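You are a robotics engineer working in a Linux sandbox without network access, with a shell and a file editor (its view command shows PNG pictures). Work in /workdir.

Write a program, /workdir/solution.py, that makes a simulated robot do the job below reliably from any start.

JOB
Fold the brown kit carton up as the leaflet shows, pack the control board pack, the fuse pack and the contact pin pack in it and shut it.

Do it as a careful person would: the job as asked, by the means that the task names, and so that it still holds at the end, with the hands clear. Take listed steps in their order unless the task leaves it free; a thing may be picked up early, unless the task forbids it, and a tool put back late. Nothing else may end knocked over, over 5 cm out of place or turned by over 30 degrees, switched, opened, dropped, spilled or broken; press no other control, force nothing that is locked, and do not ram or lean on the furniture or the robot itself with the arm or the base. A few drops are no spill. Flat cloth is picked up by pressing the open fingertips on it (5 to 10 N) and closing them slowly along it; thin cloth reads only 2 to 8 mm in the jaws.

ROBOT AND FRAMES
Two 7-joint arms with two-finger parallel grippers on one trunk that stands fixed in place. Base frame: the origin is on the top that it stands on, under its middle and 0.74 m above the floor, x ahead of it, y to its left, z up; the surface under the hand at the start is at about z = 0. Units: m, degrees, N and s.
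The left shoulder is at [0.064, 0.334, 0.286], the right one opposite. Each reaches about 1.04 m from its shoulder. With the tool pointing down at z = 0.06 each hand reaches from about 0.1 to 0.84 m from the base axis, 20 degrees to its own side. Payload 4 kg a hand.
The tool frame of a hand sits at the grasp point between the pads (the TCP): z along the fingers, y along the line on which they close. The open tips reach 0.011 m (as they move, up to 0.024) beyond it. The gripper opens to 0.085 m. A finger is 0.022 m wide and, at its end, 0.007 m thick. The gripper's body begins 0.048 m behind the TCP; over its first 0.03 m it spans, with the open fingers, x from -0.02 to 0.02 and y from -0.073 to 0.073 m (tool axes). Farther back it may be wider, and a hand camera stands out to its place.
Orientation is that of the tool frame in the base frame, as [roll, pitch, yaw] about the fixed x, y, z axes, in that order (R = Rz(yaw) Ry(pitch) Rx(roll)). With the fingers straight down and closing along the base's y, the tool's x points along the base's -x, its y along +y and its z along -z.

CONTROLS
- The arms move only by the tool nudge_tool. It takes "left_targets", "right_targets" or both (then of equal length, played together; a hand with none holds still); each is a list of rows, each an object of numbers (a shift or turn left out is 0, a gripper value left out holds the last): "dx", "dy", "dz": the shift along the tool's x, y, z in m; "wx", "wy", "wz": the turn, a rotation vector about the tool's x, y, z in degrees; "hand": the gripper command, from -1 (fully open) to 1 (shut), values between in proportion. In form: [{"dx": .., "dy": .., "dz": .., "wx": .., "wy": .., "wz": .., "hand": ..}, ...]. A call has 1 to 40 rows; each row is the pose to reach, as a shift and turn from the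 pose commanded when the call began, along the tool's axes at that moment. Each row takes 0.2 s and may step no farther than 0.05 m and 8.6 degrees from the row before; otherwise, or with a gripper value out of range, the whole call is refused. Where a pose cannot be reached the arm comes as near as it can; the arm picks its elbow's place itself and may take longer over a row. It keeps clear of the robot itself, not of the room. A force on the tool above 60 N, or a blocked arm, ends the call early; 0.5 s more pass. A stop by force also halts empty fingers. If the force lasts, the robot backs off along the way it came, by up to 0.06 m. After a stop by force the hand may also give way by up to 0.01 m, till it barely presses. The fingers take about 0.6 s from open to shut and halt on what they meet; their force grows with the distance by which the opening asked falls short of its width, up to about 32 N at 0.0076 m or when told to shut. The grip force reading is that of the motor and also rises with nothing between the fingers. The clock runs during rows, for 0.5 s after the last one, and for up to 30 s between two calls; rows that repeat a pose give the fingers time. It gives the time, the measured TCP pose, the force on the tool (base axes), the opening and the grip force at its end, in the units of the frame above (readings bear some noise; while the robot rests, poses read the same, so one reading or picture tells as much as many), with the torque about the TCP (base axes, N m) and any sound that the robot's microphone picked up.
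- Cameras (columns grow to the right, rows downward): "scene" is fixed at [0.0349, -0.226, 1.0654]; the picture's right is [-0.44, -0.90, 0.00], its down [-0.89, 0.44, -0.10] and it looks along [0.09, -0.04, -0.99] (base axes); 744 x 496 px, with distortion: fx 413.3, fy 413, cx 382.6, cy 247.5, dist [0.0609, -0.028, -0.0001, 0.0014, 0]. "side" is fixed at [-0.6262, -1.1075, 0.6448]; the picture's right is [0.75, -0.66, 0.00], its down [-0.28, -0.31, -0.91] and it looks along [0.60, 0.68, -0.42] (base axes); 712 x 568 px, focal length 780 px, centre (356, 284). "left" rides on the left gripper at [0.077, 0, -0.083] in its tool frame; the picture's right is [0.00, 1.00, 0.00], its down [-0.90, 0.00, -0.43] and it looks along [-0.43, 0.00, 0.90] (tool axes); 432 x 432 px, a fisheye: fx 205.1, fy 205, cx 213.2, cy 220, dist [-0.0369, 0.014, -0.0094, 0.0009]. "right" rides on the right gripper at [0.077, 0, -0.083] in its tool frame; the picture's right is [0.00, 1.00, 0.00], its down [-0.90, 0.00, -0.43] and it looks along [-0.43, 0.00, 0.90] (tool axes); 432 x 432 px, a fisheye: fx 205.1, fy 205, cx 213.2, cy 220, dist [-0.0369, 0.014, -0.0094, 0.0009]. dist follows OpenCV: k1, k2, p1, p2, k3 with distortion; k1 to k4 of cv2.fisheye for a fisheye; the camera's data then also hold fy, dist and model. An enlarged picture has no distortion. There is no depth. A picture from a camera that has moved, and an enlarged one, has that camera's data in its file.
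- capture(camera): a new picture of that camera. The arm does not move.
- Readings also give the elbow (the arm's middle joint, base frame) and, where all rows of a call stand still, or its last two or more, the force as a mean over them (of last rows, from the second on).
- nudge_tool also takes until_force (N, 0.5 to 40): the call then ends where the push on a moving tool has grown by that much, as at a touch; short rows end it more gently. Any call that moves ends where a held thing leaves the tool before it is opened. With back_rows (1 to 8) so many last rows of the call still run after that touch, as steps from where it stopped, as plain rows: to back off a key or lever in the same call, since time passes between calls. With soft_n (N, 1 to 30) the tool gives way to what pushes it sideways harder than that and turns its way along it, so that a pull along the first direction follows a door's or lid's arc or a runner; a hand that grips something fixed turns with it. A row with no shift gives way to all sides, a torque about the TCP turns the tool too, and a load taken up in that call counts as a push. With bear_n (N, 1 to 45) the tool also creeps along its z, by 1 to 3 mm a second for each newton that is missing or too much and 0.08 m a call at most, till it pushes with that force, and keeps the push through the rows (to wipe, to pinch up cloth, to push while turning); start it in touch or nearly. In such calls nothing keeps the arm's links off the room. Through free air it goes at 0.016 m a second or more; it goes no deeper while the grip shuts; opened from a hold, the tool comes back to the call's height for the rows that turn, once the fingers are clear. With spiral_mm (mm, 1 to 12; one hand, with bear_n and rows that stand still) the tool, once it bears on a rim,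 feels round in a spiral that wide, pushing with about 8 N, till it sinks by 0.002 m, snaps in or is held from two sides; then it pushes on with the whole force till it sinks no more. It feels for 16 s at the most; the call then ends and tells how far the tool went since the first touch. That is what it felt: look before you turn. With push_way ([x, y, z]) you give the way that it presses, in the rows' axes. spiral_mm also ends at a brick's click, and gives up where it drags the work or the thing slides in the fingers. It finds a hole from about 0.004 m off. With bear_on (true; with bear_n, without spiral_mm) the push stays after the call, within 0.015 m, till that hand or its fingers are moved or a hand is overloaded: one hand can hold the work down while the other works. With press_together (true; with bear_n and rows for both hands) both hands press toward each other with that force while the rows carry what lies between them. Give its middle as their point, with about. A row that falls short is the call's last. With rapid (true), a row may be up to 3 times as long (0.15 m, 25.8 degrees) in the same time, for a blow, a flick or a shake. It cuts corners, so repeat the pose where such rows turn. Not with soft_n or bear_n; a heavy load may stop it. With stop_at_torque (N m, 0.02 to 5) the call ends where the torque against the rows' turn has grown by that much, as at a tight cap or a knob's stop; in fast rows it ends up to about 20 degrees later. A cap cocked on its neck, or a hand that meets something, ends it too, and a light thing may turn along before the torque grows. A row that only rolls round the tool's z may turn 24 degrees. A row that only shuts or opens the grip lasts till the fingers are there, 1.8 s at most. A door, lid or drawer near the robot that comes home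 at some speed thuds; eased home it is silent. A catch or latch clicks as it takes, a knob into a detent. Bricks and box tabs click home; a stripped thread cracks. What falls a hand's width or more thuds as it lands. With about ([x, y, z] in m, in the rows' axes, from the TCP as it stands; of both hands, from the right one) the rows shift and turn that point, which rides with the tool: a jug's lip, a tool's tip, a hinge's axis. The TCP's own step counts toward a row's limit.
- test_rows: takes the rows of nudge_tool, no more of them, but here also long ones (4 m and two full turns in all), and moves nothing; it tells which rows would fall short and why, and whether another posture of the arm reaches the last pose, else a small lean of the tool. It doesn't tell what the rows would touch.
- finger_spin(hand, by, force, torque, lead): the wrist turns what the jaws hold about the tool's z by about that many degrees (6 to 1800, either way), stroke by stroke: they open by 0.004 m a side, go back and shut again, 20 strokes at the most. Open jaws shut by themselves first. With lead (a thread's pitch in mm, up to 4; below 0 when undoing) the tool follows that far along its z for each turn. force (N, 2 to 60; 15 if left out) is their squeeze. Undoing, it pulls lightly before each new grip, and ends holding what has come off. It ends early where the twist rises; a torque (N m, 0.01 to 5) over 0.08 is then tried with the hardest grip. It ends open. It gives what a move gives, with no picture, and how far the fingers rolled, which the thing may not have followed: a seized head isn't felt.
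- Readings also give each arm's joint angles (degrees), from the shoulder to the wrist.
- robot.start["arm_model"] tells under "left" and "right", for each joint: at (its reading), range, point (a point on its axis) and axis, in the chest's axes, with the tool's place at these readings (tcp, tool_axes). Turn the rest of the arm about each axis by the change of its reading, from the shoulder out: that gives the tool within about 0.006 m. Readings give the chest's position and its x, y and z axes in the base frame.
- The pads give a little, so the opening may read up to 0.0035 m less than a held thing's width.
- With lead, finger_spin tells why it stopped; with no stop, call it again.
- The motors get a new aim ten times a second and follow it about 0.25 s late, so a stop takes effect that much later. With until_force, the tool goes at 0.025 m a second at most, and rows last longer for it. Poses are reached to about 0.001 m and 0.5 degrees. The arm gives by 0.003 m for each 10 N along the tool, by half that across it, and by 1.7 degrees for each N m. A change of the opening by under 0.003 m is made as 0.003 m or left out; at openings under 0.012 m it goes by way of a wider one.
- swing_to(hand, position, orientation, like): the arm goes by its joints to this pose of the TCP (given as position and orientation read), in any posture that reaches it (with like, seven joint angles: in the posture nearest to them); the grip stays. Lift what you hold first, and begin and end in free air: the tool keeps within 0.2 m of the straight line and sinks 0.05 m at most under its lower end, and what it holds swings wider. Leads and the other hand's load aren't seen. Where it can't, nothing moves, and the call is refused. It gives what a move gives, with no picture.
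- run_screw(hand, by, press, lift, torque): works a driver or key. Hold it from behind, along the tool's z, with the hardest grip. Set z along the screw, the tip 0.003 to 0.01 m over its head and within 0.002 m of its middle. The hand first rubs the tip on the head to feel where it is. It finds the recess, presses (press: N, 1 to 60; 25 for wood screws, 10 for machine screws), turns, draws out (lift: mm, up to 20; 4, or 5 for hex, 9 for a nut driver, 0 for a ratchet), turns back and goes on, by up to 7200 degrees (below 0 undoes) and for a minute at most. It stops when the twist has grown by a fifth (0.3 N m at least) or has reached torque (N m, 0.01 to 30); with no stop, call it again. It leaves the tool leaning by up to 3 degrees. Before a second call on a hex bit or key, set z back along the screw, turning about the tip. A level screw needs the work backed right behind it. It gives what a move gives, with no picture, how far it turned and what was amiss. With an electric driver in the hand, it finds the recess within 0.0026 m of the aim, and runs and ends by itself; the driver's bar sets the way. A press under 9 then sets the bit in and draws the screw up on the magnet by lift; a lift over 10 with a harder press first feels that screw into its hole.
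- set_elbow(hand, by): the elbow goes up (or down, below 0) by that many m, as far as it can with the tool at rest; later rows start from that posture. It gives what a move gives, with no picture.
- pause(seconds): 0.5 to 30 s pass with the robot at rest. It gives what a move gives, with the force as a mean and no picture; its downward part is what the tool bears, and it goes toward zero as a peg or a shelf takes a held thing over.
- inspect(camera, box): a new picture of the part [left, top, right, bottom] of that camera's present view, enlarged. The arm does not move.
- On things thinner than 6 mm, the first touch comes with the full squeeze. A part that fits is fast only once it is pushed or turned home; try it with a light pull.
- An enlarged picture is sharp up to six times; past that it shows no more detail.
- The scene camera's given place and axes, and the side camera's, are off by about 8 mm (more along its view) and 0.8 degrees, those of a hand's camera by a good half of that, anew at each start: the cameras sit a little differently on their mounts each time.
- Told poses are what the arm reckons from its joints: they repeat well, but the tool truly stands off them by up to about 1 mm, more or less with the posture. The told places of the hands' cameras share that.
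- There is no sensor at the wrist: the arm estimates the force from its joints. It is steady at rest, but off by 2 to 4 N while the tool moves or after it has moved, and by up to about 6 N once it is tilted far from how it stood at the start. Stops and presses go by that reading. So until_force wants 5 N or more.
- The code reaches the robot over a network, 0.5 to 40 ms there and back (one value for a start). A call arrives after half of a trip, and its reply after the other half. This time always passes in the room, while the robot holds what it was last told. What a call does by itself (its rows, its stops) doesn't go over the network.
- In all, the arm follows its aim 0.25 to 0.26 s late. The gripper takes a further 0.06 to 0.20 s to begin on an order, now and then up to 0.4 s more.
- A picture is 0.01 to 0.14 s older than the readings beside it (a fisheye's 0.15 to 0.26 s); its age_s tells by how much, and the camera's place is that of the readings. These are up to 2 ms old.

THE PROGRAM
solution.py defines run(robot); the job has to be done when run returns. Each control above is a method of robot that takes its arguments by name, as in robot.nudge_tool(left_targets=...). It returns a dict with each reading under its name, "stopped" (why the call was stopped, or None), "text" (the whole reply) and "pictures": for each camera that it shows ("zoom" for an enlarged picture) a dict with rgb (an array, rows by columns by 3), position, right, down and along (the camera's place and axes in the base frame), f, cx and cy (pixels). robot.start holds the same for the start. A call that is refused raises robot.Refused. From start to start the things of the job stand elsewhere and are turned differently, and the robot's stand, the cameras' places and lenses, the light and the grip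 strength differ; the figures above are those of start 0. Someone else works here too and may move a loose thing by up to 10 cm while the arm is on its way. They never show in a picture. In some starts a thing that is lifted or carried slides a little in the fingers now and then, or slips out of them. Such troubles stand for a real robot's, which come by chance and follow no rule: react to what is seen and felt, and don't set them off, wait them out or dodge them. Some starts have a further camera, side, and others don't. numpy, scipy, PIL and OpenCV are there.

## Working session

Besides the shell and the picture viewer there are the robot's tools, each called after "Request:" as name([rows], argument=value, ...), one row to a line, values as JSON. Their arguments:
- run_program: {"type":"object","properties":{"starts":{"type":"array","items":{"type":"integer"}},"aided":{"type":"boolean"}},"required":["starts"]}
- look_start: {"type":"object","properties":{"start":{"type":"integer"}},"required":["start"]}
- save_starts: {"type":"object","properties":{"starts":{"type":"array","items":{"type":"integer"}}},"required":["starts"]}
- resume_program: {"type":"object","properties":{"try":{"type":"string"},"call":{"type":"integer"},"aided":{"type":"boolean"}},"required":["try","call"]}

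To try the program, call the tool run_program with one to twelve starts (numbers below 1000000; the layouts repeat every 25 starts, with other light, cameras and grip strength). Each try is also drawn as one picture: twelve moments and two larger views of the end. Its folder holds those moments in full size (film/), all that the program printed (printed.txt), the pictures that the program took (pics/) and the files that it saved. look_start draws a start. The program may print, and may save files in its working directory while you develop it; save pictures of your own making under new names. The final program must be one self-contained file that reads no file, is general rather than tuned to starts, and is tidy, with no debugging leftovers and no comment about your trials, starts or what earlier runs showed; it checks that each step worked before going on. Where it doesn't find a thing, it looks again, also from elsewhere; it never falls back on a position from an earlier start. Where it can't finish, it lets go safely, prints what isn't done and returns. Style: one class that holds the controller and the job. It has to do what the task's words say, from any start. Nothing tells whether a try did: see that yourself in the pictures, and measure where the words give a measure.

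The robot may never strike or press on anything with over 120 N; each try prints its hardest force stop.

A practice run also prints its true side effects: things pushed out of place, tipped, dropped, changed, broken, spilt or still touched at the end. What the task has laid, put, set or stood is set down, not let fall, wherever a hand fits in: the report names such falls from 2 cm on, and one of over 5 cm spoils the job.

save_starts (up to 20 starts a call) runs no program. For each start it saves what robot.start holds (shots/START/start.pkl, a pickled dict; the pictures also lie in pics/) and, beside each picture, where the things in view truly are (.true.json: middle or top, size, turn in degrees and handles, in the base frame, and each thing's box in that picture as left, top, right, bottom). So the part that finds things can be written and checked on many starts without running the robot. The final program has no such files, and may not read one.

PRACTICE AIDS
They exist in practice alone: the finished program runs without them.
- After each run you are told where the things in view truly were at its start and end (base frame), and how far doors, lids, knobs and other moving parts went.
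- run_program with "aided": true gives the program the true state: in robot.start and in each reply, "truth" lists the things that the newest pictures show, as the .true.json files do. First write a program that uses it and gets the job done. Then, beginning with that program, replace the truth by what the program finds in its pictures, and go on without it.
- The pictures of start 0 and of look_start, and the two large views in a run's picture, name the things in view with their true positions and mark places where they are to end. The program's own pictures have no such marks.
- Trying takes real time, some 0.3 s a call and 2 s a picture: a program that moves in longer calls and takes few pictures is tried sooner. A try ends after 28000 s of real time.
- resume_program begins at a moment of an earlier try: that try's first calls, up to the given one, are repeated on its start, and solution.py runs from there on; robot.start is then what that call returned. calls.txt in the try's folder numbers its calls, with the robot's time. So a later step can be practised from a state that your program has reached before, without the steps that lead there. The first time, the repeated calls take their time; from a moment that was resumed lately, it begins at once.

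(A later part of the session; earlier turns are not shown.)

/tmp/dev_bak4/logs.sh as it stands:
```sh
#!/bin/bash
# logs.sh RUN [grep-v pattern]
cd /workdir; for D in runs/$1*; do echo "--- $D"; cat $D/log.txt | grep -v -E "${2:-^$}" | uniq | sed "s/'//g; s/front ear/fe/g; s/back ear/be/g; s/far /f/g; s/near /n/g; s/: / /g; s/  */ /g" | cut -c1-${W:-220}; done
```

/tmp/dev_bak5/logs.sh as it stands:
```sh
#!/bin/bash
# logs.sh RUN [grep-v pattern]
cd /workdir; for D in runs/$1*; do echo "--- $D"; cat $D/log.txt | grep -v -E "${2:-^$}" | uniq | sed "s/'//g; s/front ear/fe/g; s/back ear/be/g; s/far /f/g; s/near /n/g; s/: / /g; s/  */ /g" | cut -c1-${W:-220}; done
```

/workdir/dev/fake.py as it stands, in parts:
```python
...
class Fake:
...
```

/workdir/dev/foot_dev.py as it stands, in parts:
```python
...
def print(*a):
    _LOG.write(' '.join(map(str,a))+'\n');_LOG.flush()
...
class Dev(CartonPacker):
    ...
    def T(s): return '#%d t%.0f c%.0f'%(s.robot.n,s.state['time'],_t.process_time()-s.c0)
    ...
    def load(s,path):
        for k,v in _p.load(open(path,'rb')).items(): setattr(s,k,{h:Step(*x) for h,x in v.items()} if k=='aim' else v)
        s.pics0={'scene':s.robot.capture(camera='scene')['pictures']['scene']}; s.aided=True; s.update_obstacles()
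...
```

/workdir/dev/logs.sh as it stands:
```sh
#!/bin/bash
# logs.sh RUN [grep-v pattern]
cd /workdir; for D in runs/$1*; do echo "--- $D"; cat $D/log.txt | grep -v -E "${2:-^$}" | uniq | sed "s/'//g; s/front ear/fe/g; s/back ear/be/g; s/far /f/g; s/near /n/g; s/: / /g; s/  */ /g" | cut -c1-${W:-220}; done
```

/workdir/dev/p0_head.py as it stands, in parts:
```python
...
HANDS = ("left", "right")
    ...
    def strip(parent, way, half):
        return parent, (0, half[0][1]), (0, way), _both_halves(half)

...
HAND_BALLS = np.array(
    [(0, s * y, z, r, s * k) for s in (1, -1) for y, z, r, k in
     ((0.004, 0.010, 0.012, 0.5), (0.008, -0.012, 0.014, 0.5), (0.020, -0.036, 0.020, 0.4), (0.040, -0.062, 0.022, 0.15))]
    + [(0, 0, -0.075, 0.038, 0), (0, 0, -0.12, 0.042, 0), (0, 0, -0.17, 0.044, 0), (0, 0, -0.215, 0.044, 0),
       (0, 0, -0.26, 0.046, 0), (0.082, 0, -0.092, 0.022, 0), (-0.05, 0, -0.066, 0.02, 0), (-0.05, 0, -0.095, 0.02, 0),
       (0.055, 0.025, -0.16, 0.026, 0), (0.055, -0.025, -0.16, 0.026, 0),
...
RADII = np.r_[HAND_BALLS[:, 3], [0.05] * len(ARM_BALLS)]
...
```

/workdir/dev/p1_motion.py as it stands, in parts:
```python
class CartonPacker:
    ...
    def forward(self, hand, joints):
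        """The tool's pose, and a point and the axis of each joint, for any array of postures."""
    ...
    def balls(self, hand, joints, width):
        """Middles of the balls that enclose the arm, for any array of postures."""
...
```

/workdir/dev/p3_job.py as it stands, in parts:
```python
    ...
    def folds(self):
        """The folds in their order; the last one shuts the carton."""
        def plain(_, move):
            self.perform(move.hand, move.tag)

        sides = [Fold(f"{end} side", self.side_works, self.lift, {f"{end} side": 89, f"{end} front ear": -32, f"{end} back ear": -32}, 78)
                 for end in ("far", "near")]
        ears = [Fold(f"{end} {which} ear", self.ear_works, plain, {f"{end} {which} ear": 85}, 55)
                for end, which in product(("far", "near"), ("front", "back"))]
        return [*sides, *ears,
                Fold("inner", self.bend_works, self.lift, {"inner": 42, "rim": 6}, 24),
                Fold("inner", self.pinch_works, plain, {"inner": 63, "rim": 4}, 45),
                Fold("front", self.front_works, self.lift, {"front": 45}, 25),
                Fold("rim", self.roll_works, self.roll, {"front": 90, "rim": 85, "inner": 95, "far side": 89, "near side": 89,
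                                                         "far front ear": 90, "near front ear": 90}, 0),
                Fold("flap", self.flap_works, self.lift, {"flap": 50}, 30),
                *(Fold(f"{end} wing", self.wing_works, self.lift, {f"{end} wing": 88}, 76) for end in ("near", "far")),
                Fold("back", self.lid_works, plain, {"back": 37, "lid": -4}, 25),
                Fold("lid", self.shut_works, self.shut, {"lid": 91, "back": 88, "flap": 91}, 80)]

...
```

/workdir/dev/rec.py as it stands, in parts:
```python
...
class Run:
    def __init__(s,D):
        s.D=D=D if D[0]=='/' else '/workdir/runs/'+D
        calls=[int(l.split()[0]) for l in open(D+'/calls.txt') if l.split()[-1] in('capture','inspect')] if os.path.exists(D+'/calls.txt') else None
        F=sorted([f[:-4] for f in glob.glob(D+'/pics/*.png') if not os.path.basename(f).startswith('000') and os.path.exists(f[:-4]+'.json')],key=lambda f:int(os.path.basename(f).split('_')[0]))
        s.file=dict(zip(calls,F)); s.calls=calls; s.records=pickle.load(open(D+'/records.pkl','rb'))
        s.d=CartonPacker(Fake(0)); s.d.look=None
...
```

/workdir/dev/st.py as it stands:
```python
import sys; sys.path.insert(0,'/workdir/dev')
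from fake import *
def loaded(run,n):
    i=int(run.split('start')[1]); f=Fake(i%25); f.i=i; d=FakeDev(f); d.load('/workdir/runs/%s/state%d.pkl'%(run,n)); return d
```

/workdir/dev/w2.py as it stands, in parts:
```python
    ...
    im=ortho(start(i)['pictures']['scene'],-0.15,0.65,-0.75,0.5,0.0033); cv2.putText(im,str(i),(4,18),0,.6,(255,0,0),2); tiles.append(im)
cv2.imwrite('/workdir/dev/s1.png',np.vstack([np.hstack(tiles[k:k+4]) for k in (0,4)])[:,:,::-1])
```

```bash
cd /workdir/dev
cat > lg.sh <<'E'
#!/bin/bash
# lg.sh RUN : only what is unusual
W=${W:-170} /workdir/dev/logs.sh $1 "REFUSED|   w | == | track .*err|aside|packed|station|heard: click|${2:-xxxx}"
E
chmod +x lg.sh; ./lg.sh 068 | cut -c1-170; grep -c REFUSED ../runs/068*/log.txt | tr '\n' ' ' | sed 's#../runs/068_start##g; s#/log.txt##g'
```

```text
--- runs/068_start44
#31 t71 c13 survey [ 0.051 -0.16 ] 16 err [-0.9 -0.5] 0.0 shots11
#65 t134 c17 moved28 [0.141 0.026] 8 err [-1.1 1.3] 0.0 
#74 t144 c18 moved10 [0.142 0.072] 4 err [-0.4 -0. ] 0.3 
Stopped, since there is no place where both hands reach the carton. Not done folding the nside, folding the ffe, folding the fbe, folding the nfe, folding the nbe, foldin
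#113 t212 c25 END
--- runs/068_start54
#32 t64 c14 survey [0.196 0.115] 12 err [0. 0.1] 0.4 shots11
 pack err board left [ 0.8 -3.2] 1.0
 pack err board left [1.6 9.3] -0.2
#81 t158 c23 moved6 [0.214 0.007] 3 err [0.3 1.1] 0.2 
#236 t428 c51 moved9 [0.229 0.073] 1 err [-0.3 0.2] 0.4 
#440 t788 c69 moved6 [0.24 0.08] 2 err [3.2 0. ] -0.3 {back (34, 35)} 
 pack err board right [-0.5 3.9] 0.1
 pack err board right [-0.8 2.9] 0.9
 pack err pin right [1.1 4.9] -0.8
 pack err pin right [0.2 2.7] 1.1
#570 t992 c83 TRACK FAILED the carton does not look as it should
#600 t1052 c94 TRACK FAILED the carton does not look as it should
#630 t1113 c105 TRACK FAILED the carton does not look as it should
#660 t1174 c118 TRACK FAILED the carton does not look as it should
#690 t1237 c131 TRACK FAILED the carton does not look as it should
#720 t1299 c143 TRACK FAILED the carton does not look as it should
Stopped, since the lid does not stay folded. Not done shutting the carton.
#721 t1306 c143 END
--- runs/068_start56
#33 t68 c13 survey [ 0.15 -0.149] -9 err [-0.1 0.5] -0.2 shots11
 pack err pin right [ 2.9 -1.7] 0.0
#59 t121 c18 moved16 [ 0.178 -0.055] -7 err [0.2 2.8] -0.1 
#105 t203 c29 moved11 [ 0.21 -0.084] 1 err [ 0.1 -0.3] 0.0 
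#190 t347 c41 moved13 [0.201 0.074] 3 err [-1. 1.1] -0.2 
#267 t475 c50 moved6 [ 0.198 -0.007] 1 err [1.1 0.4] -0.1 {inner (43, 40)} 
#365 t649 c66 moved8 [0.232 0.039] -8 err [-0. 0.3] -0.4 
 pack err board right [ 2.5 -2.7] 0.4
 pack err board right [-1.7 -2.9] 1.0
#470 t830 c76 END
--- runs/068_start57
#31 t59 c12 survey [ 0.193 -0.024] -35 err [ 0.2 -1.2] 0.0 shots11
#91 t174 c17 moved33 [ 0.217 -0.076] -16 err [-1. -0.3] 0.3 
 #98 nudge_tool [stopped in row 3 (left hand) the held thing left the tool; the commanded pose is now the measured one]
#101 t188 c18 moved14 [ 0.232 -0.074] -7 err [-0.2 -2.1] 0.2 
#111 t198 c19 moved6 [ 0.237 -0.074] -3 err [-0.2 -1.2] -0.0 
#238 t421 c35 BADVISION moved5 [ 0.238 -0.075] -3 err [ 3.7 -2. ] 0.2 
#304 t530 c38 moved5 [ 0.239 -0.075] -3 err [ 0.4 -0.6] -0.4 {front (89, 90), rim (85, 81), inner (95, 98)} 
#420 t740 c48 moved6 [ 0.242 -0.08 ] -5 err [ 2. -0.6] 0.4 {back (40, 38)} 
 pack err fuse right [ 0.4 -3.9] -1.6
 pack err pin right [ 0.5 -5.7] -0.6
 pack err pin right [ 1.8 -2.6] 1.9
#522 t903 c53 END
--- runs/068_start59
#29 t67 c13 survey [ 0.247 -0.14 ] 1 err [-1. -0.2] 0.0 shots11
#89 t175 c25 moved14 [ 0.201 -0.079] 4 err [-1.7 0.8] -0.1 
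#215 t404 c39 BADVISION moved35 [ 0.207 -0.047] 9 err [ 1.4 -2.6] 0.3 {nfe (85, 30)} 
#238 t447 c43 moved8 [ 0.233 -0.078] 4 err [-2.1 -0.8] -0.4 
#321 t583 c63 BADVISION moved8 [ 0.24 -0.071] 2 err [-6. -6.1] -1.8 shots6
#349 t632 c77 BADVISION moved5 [ 0.241 -0.072] 2 err [-4.6 -2.2] -1.1 {front (-16, -22), lid (1, 7)} shots6
#448 t804 c104 TROUBLE the edge of a panel does not come up
 #449 nudge_tool [left hand out of reach, approached as fas the arm can row 5 (row 5 the arm would meet the other arm; short by 0.012 m and 0.0 degrees)]
 #449 t806 c104 l tip [ 0.1 -170.1 166.5] lag [0. 0. 0.] F [-0. 0. -3.] w 0.0 SHORT
 #449 t806 c104 r tip [11.8 89.9 81.8] lag [0. 0. 0.] F [ 1. -2. -0.] w 0.0 SHORT
Stopped, since the edge of a panel does not come up. Not done folding the inner, folding the inner, folding the front, folding the rim, folding the flap, folding the nwin
#455 t812 c105 END
--- runs/068_start63
#29 t68 c13 survey [ 0.077 -0.156] -9 err [-0.4 -1.4] -0.2 shots11
 pack err pin right [2.5 0.3] 0.0
#56 t125 c17 moved37 [ 0.165 -0.07 ] -10 err [0.8 1.9] 0.2 
#65 t136 c17 moved17 [ 0.205 -0.057] -7 err [-0. -0.1] -0.1 
#74 t145 c18 moved8 [ 0.211 -0.051] -3 err [ 2. -1.6] -0.4 
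 pack err pin right [ 3.1 -0.4] 1.2
#132 t240 c30 moved10 [ 0.228 -0.116] 1 err [-0.3 -2.1] 0.4 
#364 t634 c55 TROUBLE an arm finds no free way to its work
 #365 nudge_tool [left hand out of reach, approached as fas the arm can row 1 (row 1 the arm would meet the other arm; short by 0.009 m and 0.0 degrees)]
 #365 t635 c55 l tip [-40. 326.3 98.8] lag [0. 0. 0.] F [-2. 1. -1.] w 0.0 SHORT
 #365 t635 c55 r tip [-152.6 16.8 149.4] lag [0. 0. 0.] F [ 0. -1. 0.] w 0.0 SHORT
 #366 nudge_tool [left hand out of reach, approached as fas the arm can row 1 (row 1 the arm would meet the other arm; short by 0.01 m and 0.0 degrees)]
 #366 t636 c55 l tip [-39.8 326.2 103.3] lag [0. 0. 0.] F [-2. 1. -1.] w 0.0 SHORT
 #414 swing_to [heard thud]
#418 t716 c67 moved283 [0.39 0.271] 21 err [0.3 0.1] -0.3 shots6
#429 t739 c68 moved13 [0.221 0.083] 5 err [ 0.6 -0.1] 0.2 
#438 t748 c69 moved6 [0.202 0.073] -0 err [0.6 0.2] -0.5 {front (83, 89)} 
#509 t886 c74 moved5 [0.202 0.078] 1 err [ 2.4 -1.7] -0.8 {back (42, 38)} 
 #549 swing_to [stopped (right hand) the held thing left the tool; the commanded pose is now the measured one]
 pack err fuse scene [-1.8 -3.6] 0.9
#553 t960 c77 END
--- runs/068_start65
#33 t81 c14 survey [0.126 0.147] -4 err [-0.3 -0.5] -0.1 shots11
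#44 t107 c16 pack not seen pin [scene]
#79 t162 c18 moved38 [ 0.218 -0.018] -4 err [ 0.4 -1.6] 0.1 
#88 t174 c19 moved6 [ 0.221 -0.072] -3 err [ 0.2 -0.3] -0.0 
 #325 nudge_tool [stopped in row 21 (right hand) the force on the tool passed its limit at 62 N (the readings are from after the stop); the commanded pose is now the meas
 #325 t578 c48 r tip [ -0.3 -136.4 50. ] lag [0. 0. 0.] F [-0. 1. -2.] w 0.0 SHORT
#325 t578 c48 TROUBLE a hand was stopped on its way
#422 t726 c55 moved6 [0.225 0. ] -0 err [ 0.1 -0.1] 0.2 {flap (47, 46)} 
#440 t755 c59 moved8 [ 0.197 -0.076] -0 err [0.4 0.1] -0.1 
#614 t1084 c69 END
--- runs/068_start67
#30 t71 c13 survey [ 0.057 -0.159] -14 err [0.4 0.1] -0.2 shots11
 pack err pin right [-1. 3.5] 1.2
#73 t152 c16 moved16 [ 0.209 -0.085] -7 err [0.2 0.1] -0.3 
#82 t161 c17 moved7 [ 0.232 -0.077] -3 err [-0.7 1. ] -0.0 
#300 t534 c37 TROUBLE the tabs of the front wall do not click into their slots
#303 t536 c38 moved7 [ 0.242 -0.078] -2 err [0.1 1.1] -0.4 {rim (5, 39), inner (77, 63)} 
#324 t568 c39 TROUBLE the tabs of the front wall do not click into their slots
#349 t602 c41 TROUBLE the tabs of the front wall do not click into their slots
#373 t636 c43 TROUBLE the tabs of the front wall do not click into their slots
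#397 t671 c44 TROUBLE the tabs of the front wall do not click into their slots
#421 t704 c46 TROUBLE the tabs of the front wall do not click into their slots
Stopped, since the tabs of the front wall do not click into their slots. Not done folding the rim, folding the flap, folding the nwing, folding the fwing, folding the bac
#425 t707 c46 END
--- runs/068_start76
#60 t148 c14 survey [0.161 0.152] 4 err [-1. -0.3] 0.4 shots21
 pack err pin left [-0.6 -2.9] 0.6
#89 t209 c17 moved22 [ 0.184 -0.034] -6 err [ 0. -1.4] 0.3 
 #228 nudge_tool [stopped in row 3 (left hand) the held thing left the tool; the commanded pose is now the measured one]
#231 t457 c34 moved21 [ 0.216 -0.155] 4 err [-1.4 0.7] 0.3 
#240 t465 c35 moved6 [ 0.236 -0.159] 9 err [-1.7 0.2] 0.3 
#367 t677 c43 moved6 [ 0.237 -0.164] 9 err [-0.9 -0.9] 0.5 {front (90, 90), rim (78, 81), inner (95, 98)} 
#408 t740 c48 moved5 [ 0.235 -0.085] 10 err [0. 0.3] 0.3 
#457 t828 c64 moved13 [ 0.141 -0.121] -1 err [-0.1 -3.8] 0.5 
 pack err fuse scene [-15.5 -7.5] 74.0
 pack err fuse scene [-4.2 0. ] 0.9
 pack err fuse left [-0.8 -0.9] 2.1
#649 t1131 c78 END
--- runs/068_start80
#32 t60 c12 survey [ 0.224 -0.134] -3 err [-0.9 -0.1] 0.1 shots11
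#76 t145 c20 moved7 [ 0.205 -0.078] -0 err [-0.3 -0. ] -0.0 
#219 t391 c38 moved6 [ 0.231 -0.076] -1 err [0.2 0.1] 0.2 
 pack err fuse right [-1. -3.7] -1.5
 pack err pin right [-3.6 -0.5] -1.2
 pack err pin right [-0.7 -5.1] -0.5
#567 t989 c78 TRACK FAILED the carton does not look as it should
#567 t989 c78 BADVISION moved106 [ 0.22 -0.106] -11 err [-1.3 -1.4] -0.1 {back (88, 65), lid (91, 25), flap (91, 53)} shots6
#581 t1011 c87 TRACK FAILED the carton does not look as it should
 #588 nudge_tool [stopped in row 22 (left hand) the force on the tool passed its limit at 76 N (the readings are from after the stop); the commanded pose is now the measu
 #588 t1032 c87 l tip [ 34.5 49.6 130.2] lag [0. 0. 0.] F [-3. 7. 22.] w 0.0781 SHORT
#588 t1032 c87 TROUBLE a hand was stopped on its way
#591 t1033 c87 moved31 [ 0.214 -0.14 ] -13 err [-0.3 3. ] 0.3 {lid (46, 52), flap (55, 54)} 
#602 t1047 c96 TRACK FAILED the carton does not look as it should
#602 t1047 c96 BADVISION moved236 [ 0.214 -0.14 ] -13 err [-5.7 14.3] -89.7 shots6
#605 t1058 c96 TROUBLE a fingertip did not come down on the card
#615 t1067 c105 TRACK FAILED the carton does not look as it should
 #628 nudge_tool [stopped in row 23 (left hand) the force on the tool passed its limit at 72 N (the readings are from after the stop); the commanded pose is now the measu
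 #628 t1091 c106 l tip [ 33.9 40. 126.9] lag [0. 0. 0.] F [-2. 12. 16.] w 0.0812 SHORT
#628 t1091 c106 TROUBLE a hand was stopped on its way
#631 t1092 c107 moved26 [ 0.209 -0.164] -16 err [-0.5 0. ] 0.1 {lid (44, 46), flap (54, 53)} 
 #643 nudge_tool [stopped in row 23 (left hand) the force on the tool passed its limit at 68 N (the readings are from after the stop); the commanded pose is now the measu
 #643 t1107 c108 l tip [ 34.6 37.9 126.7] lag [0. 0. 0.] F [-3. 13. 14.] w 0.0812 SHORT
#643 t1107 c108 TROUBLE a hand was stopped on its way
#646 t1108 c108 moved25 [ 0.202 -0.187] -19 err [-0.7 -0.3] -0.0 {lid (44, 47), flap (58, 53)} 
 #658 nudge_tool [stopped in row 23 (left hand) the force on the tool passed its limit at 67 N (the readings are from after the stop); the commanded pose is now the measu
 #658 t1123 c109 l tip [ 50.1 30.4 123.3] lag [0. 0. 0.] F [ 2. -0. 7.] w 0.0851 SHORT
#658 t1123 c109 TROUBLE a hand was stopped on its way
#669 t1136 c120 TRACK FAILED the carton does not look as it should
#669 t1136 c120 BADVISION moved27 [ 0.201 -0.188] -20 err [ -8.7 -23.1] -0.3 {front (88, 52), rim (77, 47), inner (101, 63), lid (40, 41), flap (58, 53)} shots6
Stopped, since a hand was stopped on its way. Not done shutting the carton.
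#670 t1143 c120 END
44:0 54:0 56:0 57:0 59:0 63:7 65:0 67:0 76:0 80:0 
```

```bash
cd /workdir/dev; for s in 56 63; do tail -n 12 ../runs/068_start$s/log.txt | cut -c1-200; done; W=150 ./logs.sh 068_start63 "   w " | sed -n '/#35[0-9] /,/#418/p'
```

```text
#348 t620 c65 station near wing [0.24  0.035] -12 
#365 t649 c66  moved8 [0.232 0.039] -8 err [-0.   0.3] -0.4  
#374 t657 c68 == near wing l -0.1 -0.0 v c0.3 pin 0.05,0.21 -0.5 -0.0 u c0.6
#396 t699 c69  track [0.24  0.035] -11 err [-0.5  0.3] 0.1 {'near wing': (89, 87)} 
#396 t699 c69 == far wing l 0.1 0.0 v c1.4 pin -0.05,0.18 0.4 0.4 v c1.9
#422 t752 c70  track [0.24  0.035] -11 err [-0.5  1.4] 0.0 {'far wing': (88, 87)} 
#422 t752 c72 == back r 0.0 0.3 u c1.6 pin 0.04,-0.08 -0.2 0.6 u c-0.1
#444 t788 c74  track [0.241 0.035] -11 err [-1.3 -1.1] 0.3 {'back': (39, 37)} 
  pack err board right [ 2.5 -2.7] 0.4
  pack err board right [-1.7 -2.9] 1.0
Stopped, since no hand can set the control board pack aside. Not done: packing the control board pack, packing the fuse pack, packing the contact pin pack, shutting the carton.
#470 t830 c76 END
#471 t817 c71  track [0.202 0.073] -0 err [ 3.3 -1.4] -0.6  
#487 t848 c72  track [0.202 0.073] -1 err [-1.8  0. ] 0.3 {'far wing': (86, 88)} 
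#487 t848 c73 == back l -0.0 -0.3 u c2.0 pin -0.05,-0.01 0.3 0.0 v c0.6
#495 t867 c74  track [0.202 0.073] -1 err [ 2.5 -2.1] -0.2  
#500 t871 c74  track [0.202 0.073] -1 err [ 2.4 -1.9] -0.4  
#509 t886 c74  moved5 [0.202 0.078] 1 err [ 2.4 -1.7] -0.8 {'back': (42, 38)} 
#530 t923 c76  track [0.202 0.077] 1 err [ 2.6 -1.2] -0.4 {'lid': (-6, 0)} 
#535 t931 c76 packed board [-35. -10.]
  #549 swing_to ['stopped (right hand): the held thing left the tool; the commanded pose is now the measured one']
  pack err fuse scene [-1.8 -3.6] 0.9
Stopped, since no hand can set the fuse pack aside. Not done: packing the fuse pack, packing the contact pin pack, shutting the carton.
#553 t960 c77 END
```

```bash
cd /workdir/dev; sed -n '/far back ear/,$p' ../runs/068_start63/log.txt | grep -v "   w " | sed -n '/== rim/,/#438/p' | cut -c1-150; grep -A8 "^#444" ../runs/068_start56/log.txt | head -3 >/dev/null; sed -n '445,470p' ../runs/068_start56/calls.txt | awk '{printf "%s:%s ",$1,$4}'; echo; sed -n '356,420p' ../runs/068_start63/calls.txt | awk '{printf "%s:%s:%s ",$1,$2,substr($4,1,2)}'; cat sheet.py | head -20
```

```text
#323 t554 c51 == rim l -0.0 -0.1 v c0.4
  #333 nudge_tool ['heard: click, click']
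#339 t583 c52  track [ 0.24  -0.086] 0 err [-0.6 -0.6] -0.2 {'front': (88, 89), 'rim': (85, 83), 'inner': (95, 96)} 
#340 t583 c53 == flap l 0.0 0.4 u c2.3 pin -0.04,0.05 0.4 0.4 v c1.5
  REFUSED swing_to left it found no way there; nothing moved
  REFUSED swing_to left it found no way there; nothing moved
  REFUSED swing_to left it found no way there; nothing moved
  REFUSED swing_to right it found no way there; nothing moved
  REFUSED swing_to right it found no way there; nothing moved
  REFUSED swing_to right it found no way there; nothing moved
#364 t634 c55 TROUBLE an arm finds no free way to its work
  #365 nudge_tool ['left hand out of reach, approached as far as the arm can: row 1 (row 1: the arm would meet the other arm; short by 0.009 m and 0.0
  #365 t635 c55 l tip [-40.  326.3  98.8] lag [0. 0. 0.] F [-2.  1. -1.] w 0.0 SHORT
  #365 t635 c55 r tip [-152.6   16.8  149.4] lag [0. 0. 0.] F [ 0. -1.  0.] w 0.0 SHORT
  #366 nudge_tool ['left hand out of reach, approached as far as the arm can: row 1 (row 1: the arm would meet the other arm; short by 0.01 m and 0.0 
  #366 t636 c55 l tip [-39.8 326.2 103.3] lag [0. 0. 0.] F [-2.  1. -1.] w 0.0 SHORT
#369 t636 c55  track [ 0.241 -0.087] -0 err [ 1.4 -1.1] 0.1 {'flap': (0, 0)} 
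#369 t636 c56 == flap l 0.0 0.4 u c0.8 pin 0.00,0.05 0.4 0.4 u c1.6
#391 t673 c57  track [ 0.24  -0.085] -0 err [-2.6  0.1] 0.2 {'flap': (52, 52)} 
#391 t673 c59 station near wing [0.195 0.075] 0 
  REFUSED swing_to right it found no way there; nothing moved
  #414 swing_to ['heard: thud']
#418 t716 c67  moved283 [0.39  0.271] 21 err [0.3 0.1] -0.3  shots6
#429 t739 c68  moved13 [0.221 0.083] 5 err [ 0.6 -0.1] 0.2  
#432 t741 c68  track [0.221 0.083] 5 err [-0.   0.7] 0.1 {'front': (84, 89)} 
#438 t748 c69  moved6 [0.202 0.073] -0 err [0.6 0.2] -0.5 {'front': (83, 89)} 
445:nudge_tool 446:swing_to 447:swing_to 448:swing_to 449:swing_to 450:swing_to 451:nudge_tool 452:capture 453:nudge_tool 454:nudge_tool 455:nudge_tool 456:nudge_tool 457:swing_to 458:swing_to 459:swing_to 460:swing_to 461:swing_to 462:swing_to 463:capture 464:capture 465:nudge_tool 466:nudge_tool 467:nudge_tool 468:nudge_tool 469:capture 470:nudge_tool 
356:617.4:sw 357:620.7:sw 358:623.2:sw 359:624.8:sw 360:626.4:sw 361:628.8:sw 362:630.9:sw 363:632.4:sw 364:634.0:sw 365:634.8:nu 366:635.5:nu 367:636.2:nu 368:636.2:ca 369:636.3:ca 370:641.1:sw 371:643.4:sw 372:644.4:sw 373:644.4:ca 374:644.4:ca 375:645.7:nu 376:647.2:nu 377:648.3:nu 378:648.3:ca 379:648.4:ca 380:650.0:nu 381:651.2:nu 382:652.7:nu 383:653.4:nu 384:655.1:nu 385:658.6:pa 386:660.7:nu 387:664.6:nu 388:671.1:pa 389:673.2:nu 390:673.3:ca 391:673.3:ca 392:676.4:nu 393:678.8:sw 394:680.5:sw 395:683.0:sw 396:685.0:sw 397:687.8:sw 398:690.3:sw 399:692.7:sw 400:694.8:sw 401:696.4:sw 402:697.7:nu 403:697.7:ca 404:697.7:ca 405:699.0:nu 406:700.1:nu 407:700.8:nu 408:706.3:nu 409:707.9:nu 410:707.9:ca 411:707.9:ca 412:708.2:ca 413:713.6:sw 414:715.6:sw 415:716.3:sw 416:716.3:ca 417:716.4:ca 418:716.4:ca 419:722.3:sw 420:722.3:ca import pickle,sys,numpy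 as np,cv2
from PIL import Image,ImageDraw
def sheet(ids,cam,out,cols=3,sc=0.7):
    ims=[]
    for i in ids:
        d=pickle.load(open(f'shots/{i}/start.pkl','rb'))
        if cam not in d['pictures']: continue
        im=Image.fromarray(d['pictures'][cam]['rgb']); im=im.resize((int(im.width*sc),int(im.height*sc)),Image.LANCZOS)
        ImageDraw.Draw(im).text((5,5),str(i),fill=(255,0,0),font_size=24); ims.append(im)
    w=max(i.width for i in ims);h=max(i.height for i in ims)
    S=Image.new('RGB',(w*cols,h*((len(ims)+cols-1)//cols)))
    for k,im in enumerate(ims): S.paste(im,(k%cols*w,k//cols*h))
    S.save(out)
if __name__=='__main__':
    sheet(range(0,12),'scene','dev/s1.png')
    sheet(range(12,20),'scene','dev/s2.png')
```

```bash
cd /workdir/dev; cat > pv.py <<'E'
# pv.py RUN_START n1,n2.. [height] : pictures taken at those calls -> s1.png
import sys,glob,cv2,numpy as np
D='/workdir/runs/'+sys.argv[1]; Hh=int(sys.argv[3]) if len(sys.argv)>3 else 400
calls=[l.split() for l in open(D+'/calls.txt')]; pics=sorted(f for f in glob.glob(D+'/pics/*.png') if not f.split('/')[-1].startswith('000'))
ns=[int(c[0]) for c in calls if c[3] in('capture','inspect')]
ims=[]
for n in sys.argv[2].split(','):
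    f=glob.glob(D+'/film/%s*'%n[1:])[0] if n[0]=='f' else pics[ns.index(int(n))]; im=cv2.imread(f); im=cv2.resize(im,None,fx=Hh/im.shape[0],fy=Hh/im.shape[0],interpolation=cv2.INTER_AREA); cv2.putText(im,n,(5,20),0,.6,(0,0,255),2); ims.append(im)
cv2.imwrite('/workdir/dev/s1.png',np.hstack(ims))
E
ls ../runs/068_start63/pics | head -8; python3 pv.py 068_start63 403,404,410,411,412 330
```

```text
000_left.json
000_left.png
000_right.json
000_right.png
000_scene.json
000_scene.png
000_side.json
000_side.png
```

View /workdir/dev/s1.png

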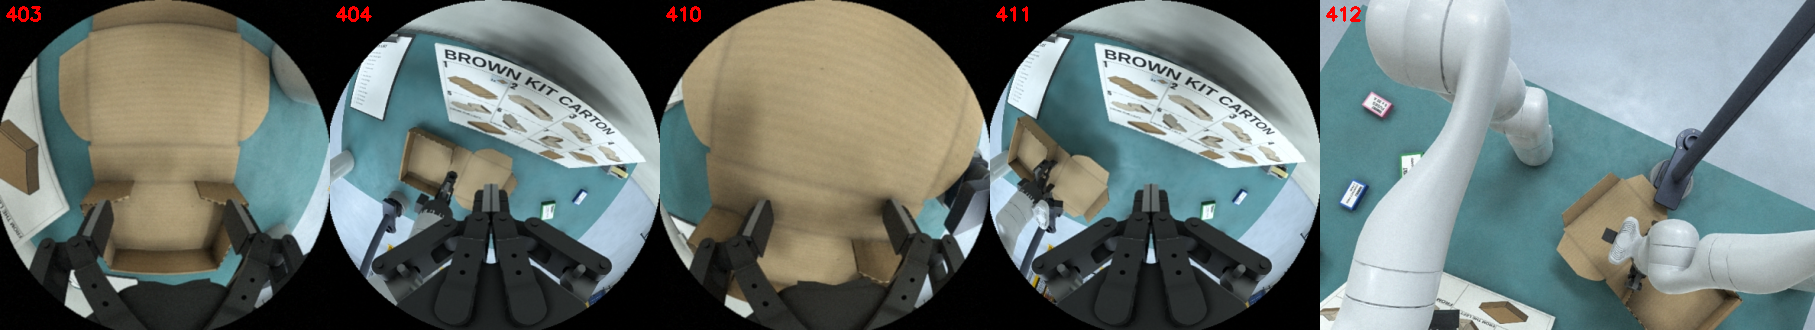

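```bash
cd /workdir/dev; export OMP_NUM_THREADS=1; python3 - <<'E'
import pickle,glob,re,numpy as np
for D in sorted(glob.glob('/workdir/runs/06[68]*')):
    L=[l.strip() for l in open(D+'/log.txt') if '== back' in l or '== lid' in l]
    if not L: continue
    R=pickle.load(open(D+'/records.pkl','rb')); print(D[-7:],[l.split('==')[1] for l in L[:2]])
    n0=int(L[0].split()[0][1:]); out=[]
    for r in R:
        if r['n']>n0+12: out.append('%d:%d/%d(%s/%s)'%(r['n'],r['got'][1]['back'],r['got'][1]['lid'],*[('%d'%r['truth'][1][k] if k in r['truth'][1] else '-') for k in('back','lid')]))
    print('    ',' '.join(out[:8]))
import sys; sys.path.insert(0,'.')
from st import *
d=loaded('068_start63',339); R=pickle.load(open('/workdir/runs/068_start63/records.pkl','rb'))
r=[r for r in R if 364<r['n']<369][0]; J=r['shots'][0]['joints']; print(J)
b={h:d.balls(h,np.radians(J[h]),0.) for h in HANDS}
Dm=np.linalg.norm(b['left'][:,None]-b['right'],axis=-1)-RADII[:,None]-RADII; print(Dm.min(),np.unravel_index(Dm.argmin(),Dm.shape),len(HAND_BALLS))
Dm=np.linalg.norm(b['left'][:,None]-d.mounts[:,:3],axis=-1)-RADII[:,None]-d.mounts[:,3]; Dm[len(HAND_BALLS)]=1; print(Dm.min(),np.unravel_index(Dm.argmin(),Dm.shape),len(d.mounts))
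E
```

```text
start29 [' back r 0.0 -0.3 u c1.2 pin -0.05,-0.01 0.2 -0.2 v c0.8']
     461:0/0(0/0) 470:34/-18(35/-) 478:34/-18(35/-20) 484:33/-18(34/-21) 487:33/-18(34/-21) 493:33/-18(34/-21)
start32 [' back l 0.0 -0.3 u c1.1 pin -0.05,-0.04 0.4 -0.4 v c1.5', ' lid l -0.2 -0.3 v c2.0 pin 0.03,-0.08 -0.4 0.6 u c0.6']
     374:0/0(-/0) 383:39/-2(36/-) 396:37/-2(36/-) 412:37/-2(36/0) 435:38/-2(36/-) 446:38/-2(-/0) 451:38/-2(-/0) 463:88/89(87/93)
start54 [' back r -0.0 0.0 u c1.1 pin -0.05,-0.04 0.4 -0.4 v c1.8', ' lid r -0.2 -0.3 v c2.3 pin 0.03,-0.08 -0.4 0.6 u c0.6']
     429:0/0(-/0) 438:33/-22(34/-) 456:32/-22(34/-) 471:31/-22(34/-) 493:32/-23(34/-24) 515:32/-23(34/-) 529:32/-22(35/-) 544:32/-23(-/-25)
start56 [' back r 0.0 0.3 u c1.6 pin 0.04,-0.08 -0.2 0.6 u c-0.1']
     442:38/1(37/-) 462:38/1(37/-)
start57 [' back l 0.0 -0.3 u c1.1 pin -0.05,-0.04 0.4 -0.4 v c1.5', ' lid l -0.2 -0.3 v c1.9 pin 0.03,-0.08 -0.4 0.6 u c0.7']
     409:0/0(-/0) 418:40/-2(38/-) 434:39/-2(38/-) 454:40/-2(38/0) 473:39/-2(38/-) 488:40/-2(38/-) 501:40/-2(-/0) 506:40/-2(-/0)
start63 [' back l -0.0 -0.3 u c2.0 pin -0.05,-0.01 0.3 0.0 v c0.6']
     507:41/-5(37/-) 528:41/-5(37/0)
start65 [' back l 0.0 0.0 u c1.2 pin -0.05,-0.01 0.2 -0.2 v c0.7', ' lid l -0.4 -0.3 v c3.2 pin 0.03,-0.08 -0.4 0.6 u c1.3']
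     501:0/0(0/0) 506:0/0(0/-) 515:39/-2(38/-) 537:40/-2(38/-) 558:39/-2(38/0) 580:39/-2(38/-) 593:39/-2(-/0) 598:39/-2(-/0)
start76 [' back l -0.0 0.3 u c1.4 pin 0.04,-0.08 -0.2 0.5 u c0.4', ' lid l -0.4 -0.3 v c3.4 pin 0.03,-0.08 -0.4 0.6 u c0.6']
     524:37/0(38/-) 545:37/0(38/-) 559:38/0(38/-) 592:38/0(38/0) 614:38/0(38/-) 628:37/0(-/0) 633:37/0(-/0) 645:87/91(87/94)
start80 [' back l 0.0 0.0 u c1.3 pin -0.05,-0.04 0.2 -0.2 u c2.2', ' lid l -0.2 -0.3 v c1.9 pin 0.03,-0.08 -0.4 0.6 u c0.7']
     472:39/-2(36/-) 490:39/-2(36/-) 511:37/-2(36/0) 529:37/-2(36/-) 542:38/-2(-/0) 547:38/-2(-/0) 559:88/91(65/25) 571:65/25(-/20)
{'left': [68.5, 55.2, -20.0, 60.4, 15.8, 43.4, 4.2], 'right': [89.6, 2.0, -7.2, 130.8, 12.2, 51.4, 96.9]}
0.04162671793500353 (np.int64(29), np.int64(20)) 20
0.020589787095525475 (np.int64(3), np.int64(38)) 42
```

```bash
cd /workdir/dev; export OMP_NUM_THREADS=1; python3 - <<'E'
import pickle,glob,re,numpy as np,sys; sys.path.insert(0,'.')
from st import *
for D in sorted(glob.glob('/workdir/runs/06[68]*')):
    L=[l.strip() for l in open(D+'/log.txt') if '== back' in l]
    if not L: continue
    R=pickle.load(open(D+'/records.pkl','rb')); n0=int(L[0].split()[0][1:]); h='left' if ' back l' in L[0] else 'right'
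    r=[r for r in R if r['n']>n0 and not r['folded']][0]; k=CartonPacker(Fake(int(D.split('start')[1])%25)); T=np.linalg.inv(r['carton'])@k.forward(h,np.radians(r['shots'][0]['joints'][h]))[0]
    print(D[-7:],'cam.v %.2f'%T[1,0],'u %.2f'%T[0,3],'lid',round([r for r in R if r['n']>n0 and r['folded']][0]['got'][1]['lid']))
E
sed -n '548,562p' ../runs/068_start80/calls.txt | awk '{printf "%s:%s:%s ",$1,$2,substr($4,1,2)}'; python3 pv.py 068_start80 548,549,560,561 400
```

```text
start29 cam.v 0.94 u 0.09 lid -18
start32 cam.v 0.94 u 0.09 lid -2
start54 cam.v 1.00 u 0.09 lid -22
start56 cam.v -0.94 u -0.09 lid 1
start57 cam.v 0.94 u 0.09 lid -2
start63 cam.v 0.94 u 0.09 lid -5
start65 cam.v 1.00 u 0.09 lid -2
start76 cam.v -0.94 u -0.09 lid 0
start80 cam.v -1.00 u 0.09 lid -3
548:947.2:ca 549:947.2:ca 550:948.7:nu 551:956.8:nu 552:959.5:nu 553:962.0:nu 554:965.1:nu 555:967.5:nu 556:969.8:nu 557:971.5:nu 558:976.0:pa 559:978.9:nu 560:978.9:ca 561:978.9:ca 562:979.4:ca 
```

View /workdir/dev/s1.png

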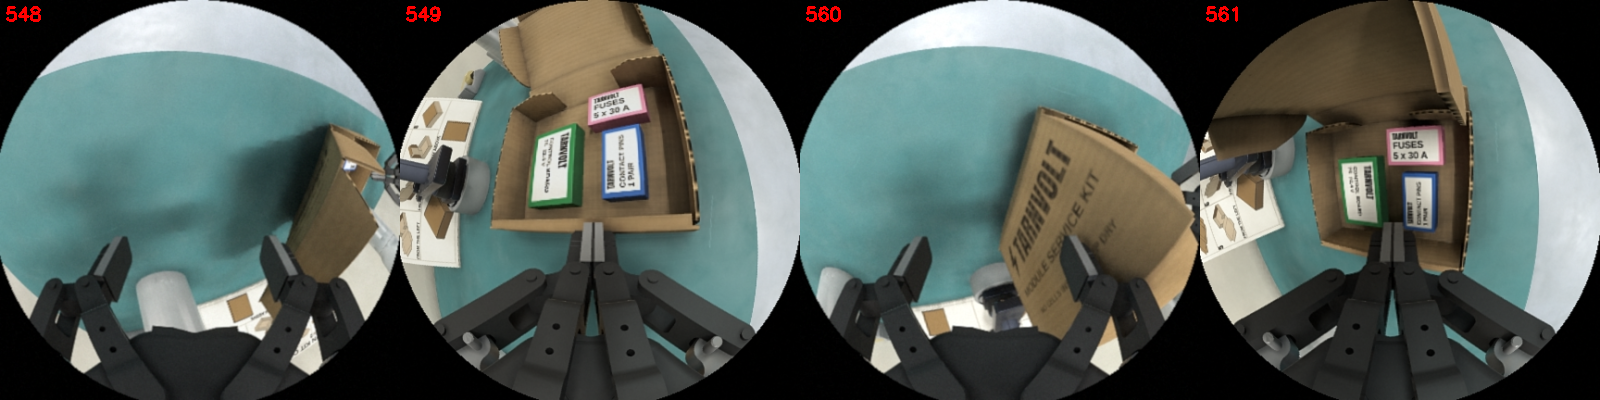

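```bash
cd /workdir/dev; for s in 59 67; do grep -v "   w " ../runs/068_start$s/log.txt | sed -n '/== near side/,$p' | grep -v -E "track .*err \[[^]]*\] [-0-9.]* *$" | sed "s/'//g; s/front ear/fe/g; s/back ear/be/g; s/: / /g; s/  */ /g" | cut -c1-130 | head -$([ $s = 59 ] && echo 24 || echo 17) | tail -n +$([ $s = 59 ] && echo 7 || echo 11); done; for s in 54 56 57 63 65 67 76 80; do echo $s $(grep "   w " ../runs/068_start$s/log.txt | sed 's/.*F \(\[[^]]*\]\) [0-9]* \[[-0-9]*, \(.*\)\]/\1 \2/; s/\[ *[-0-9.]* */[/' | sed -n '1p;4p;6p;7p' | tr -d '\n') $(grep -o "{'inner': ([0-9]*, [0-9]*)" ../runs/068_start$s/log.txt | head -2 | cut -c10-) $(grep -o "{'front': ([0-9]*, [0-9]*)" ../runs/068_start$s/log.txt | head -1| cut -c10-); done
```

```text
#192 t362 c37 == near fe l -0.2 -0.2 v c2.0 pin 0.00,0.10 0.4 -0.4 v c0.8
#215 t404 c39 BADVISION moved35 [ 0.207 -0.047] 9 err [ 1.4 -2.6] 0.3 {near fe (85, 30)} 
#215 t404 c40 == near fe l -0.2 -0.0 u c1.2
#225 t426 c41 track [ 0.206 -0.049] 9 err [-0.3 -2. ] -0.2 {near fe (85, 82)} 
#225 t426 c42 station near be [ 0.24 -0.075] 0 
#238 t447 c43 moved8 [ 0.233 -0.078] 4 err [-2.1 -0.8] -0.4 
#247 t457 c45 == near be l -0.2 0.0 v c2.6 pin 0.00,-0.10 -0.3 0.0 v c0.9
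#264 t492 c46 track [ 0.24 -0.076] 2 err [-0.4 -1.9] -0.1 {near be (85, 84)} 
#265 t492 c47 == inner l -0.0 -0.2 u c0.7 pin 0.00,0.15 0.5 -0.0 u c1.3
#293 t537 c49 BADVISION track [ 0.24 -0.071] 2 err [-1.4 -2.3] -0.3 {front (0, -30), inner (20, 0), lid (0, 9)} shots3
#293 t537 c50 == inner l 0.0 -0.1 u c0.3
#306 t555 c55 BADVISION track [ 0.24 -0.071] 2 err [-3.5 -3.2] -1.6 shots6
#306 t555 c56 == inner l -0.0 -0.1 u c0.4 pin 0.00,0.09 0.5 -0.0 v c1.7
#321 t583 c63 BADVISION moved8 [ 0.24 -0.071] 2 err [-6. -6.1] -1.8 shots6
#333 t604 c70 BADVISION track [ 0.241 -0.072] 2 err [-4.7 -0.4] -1.3 {front (-30, -21), back (1, 8), lid (1, 7)} shots6
#333 t604 c70 == inner l -0.0 -0.1 u c0.4 pin 0.00,0.09 0.5 -0.0 v c1.7
#349 t632 c77 BADVISION moved5 [ 0.241 -0.072] 2 err [-4.6 -2.2] -1.1 {front (-16, -22), lid (1, 7)} shots6
#361 t652 c83 BADVISION track [ 0.241 -0.072] 2 err [-3.8 -1.9] -1.0 {back (0, 8), lid (2, 7)} shots6
#188 t344 c31 == near be l -0.2 0.0 v c1.7 pin 0.00,-0.10 -0.3 0.0 v c0.8
#206 t374 c33 track [ 0.241 -0.076] -2 err [-0. 1.1] -0.1 {near be (85, 83)} 
#207 t374 c34 == inner l 0.0 -0.4 u c1.0 pin 0.00,0.15 0.5 -0.0 u c1.2
#235 t420 c34 track [ 0.241 -0.072] -2 err [0.7 1.9] -0.2 {inner (-4, 1)} 
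#235 t420 c35 == inner l 0.0 -0.1 u c0.4
#250 t446 c35 track [ 0.241 -0.071] -2 err [0.7 1.9] -0.1 {rim (6, 39), inner (40, 6)} 
#250 t446 c35 == inner l 0.0 0.0 v c0.6
54 [9. 16.] 26, 90 (52, 49)
56 [13. 26.] 2, 115 (43, 40) (68, 66) (48, 48)
57 [9. 21.] 11, 106 (54, 42) (49, 49)
63 [1. 22.] 2, 116 (36, 48) (64, 67) (48, 48)
65 [6. 27.] 1, 117 (14, 57) (13, 57) (53, 51)
67 [8. 17.] 44, 73 (50, 51)
76 [1. 20.] 33, 84 (51, 50)
80 [6. 18.] 30, 87 (50, 50)
```

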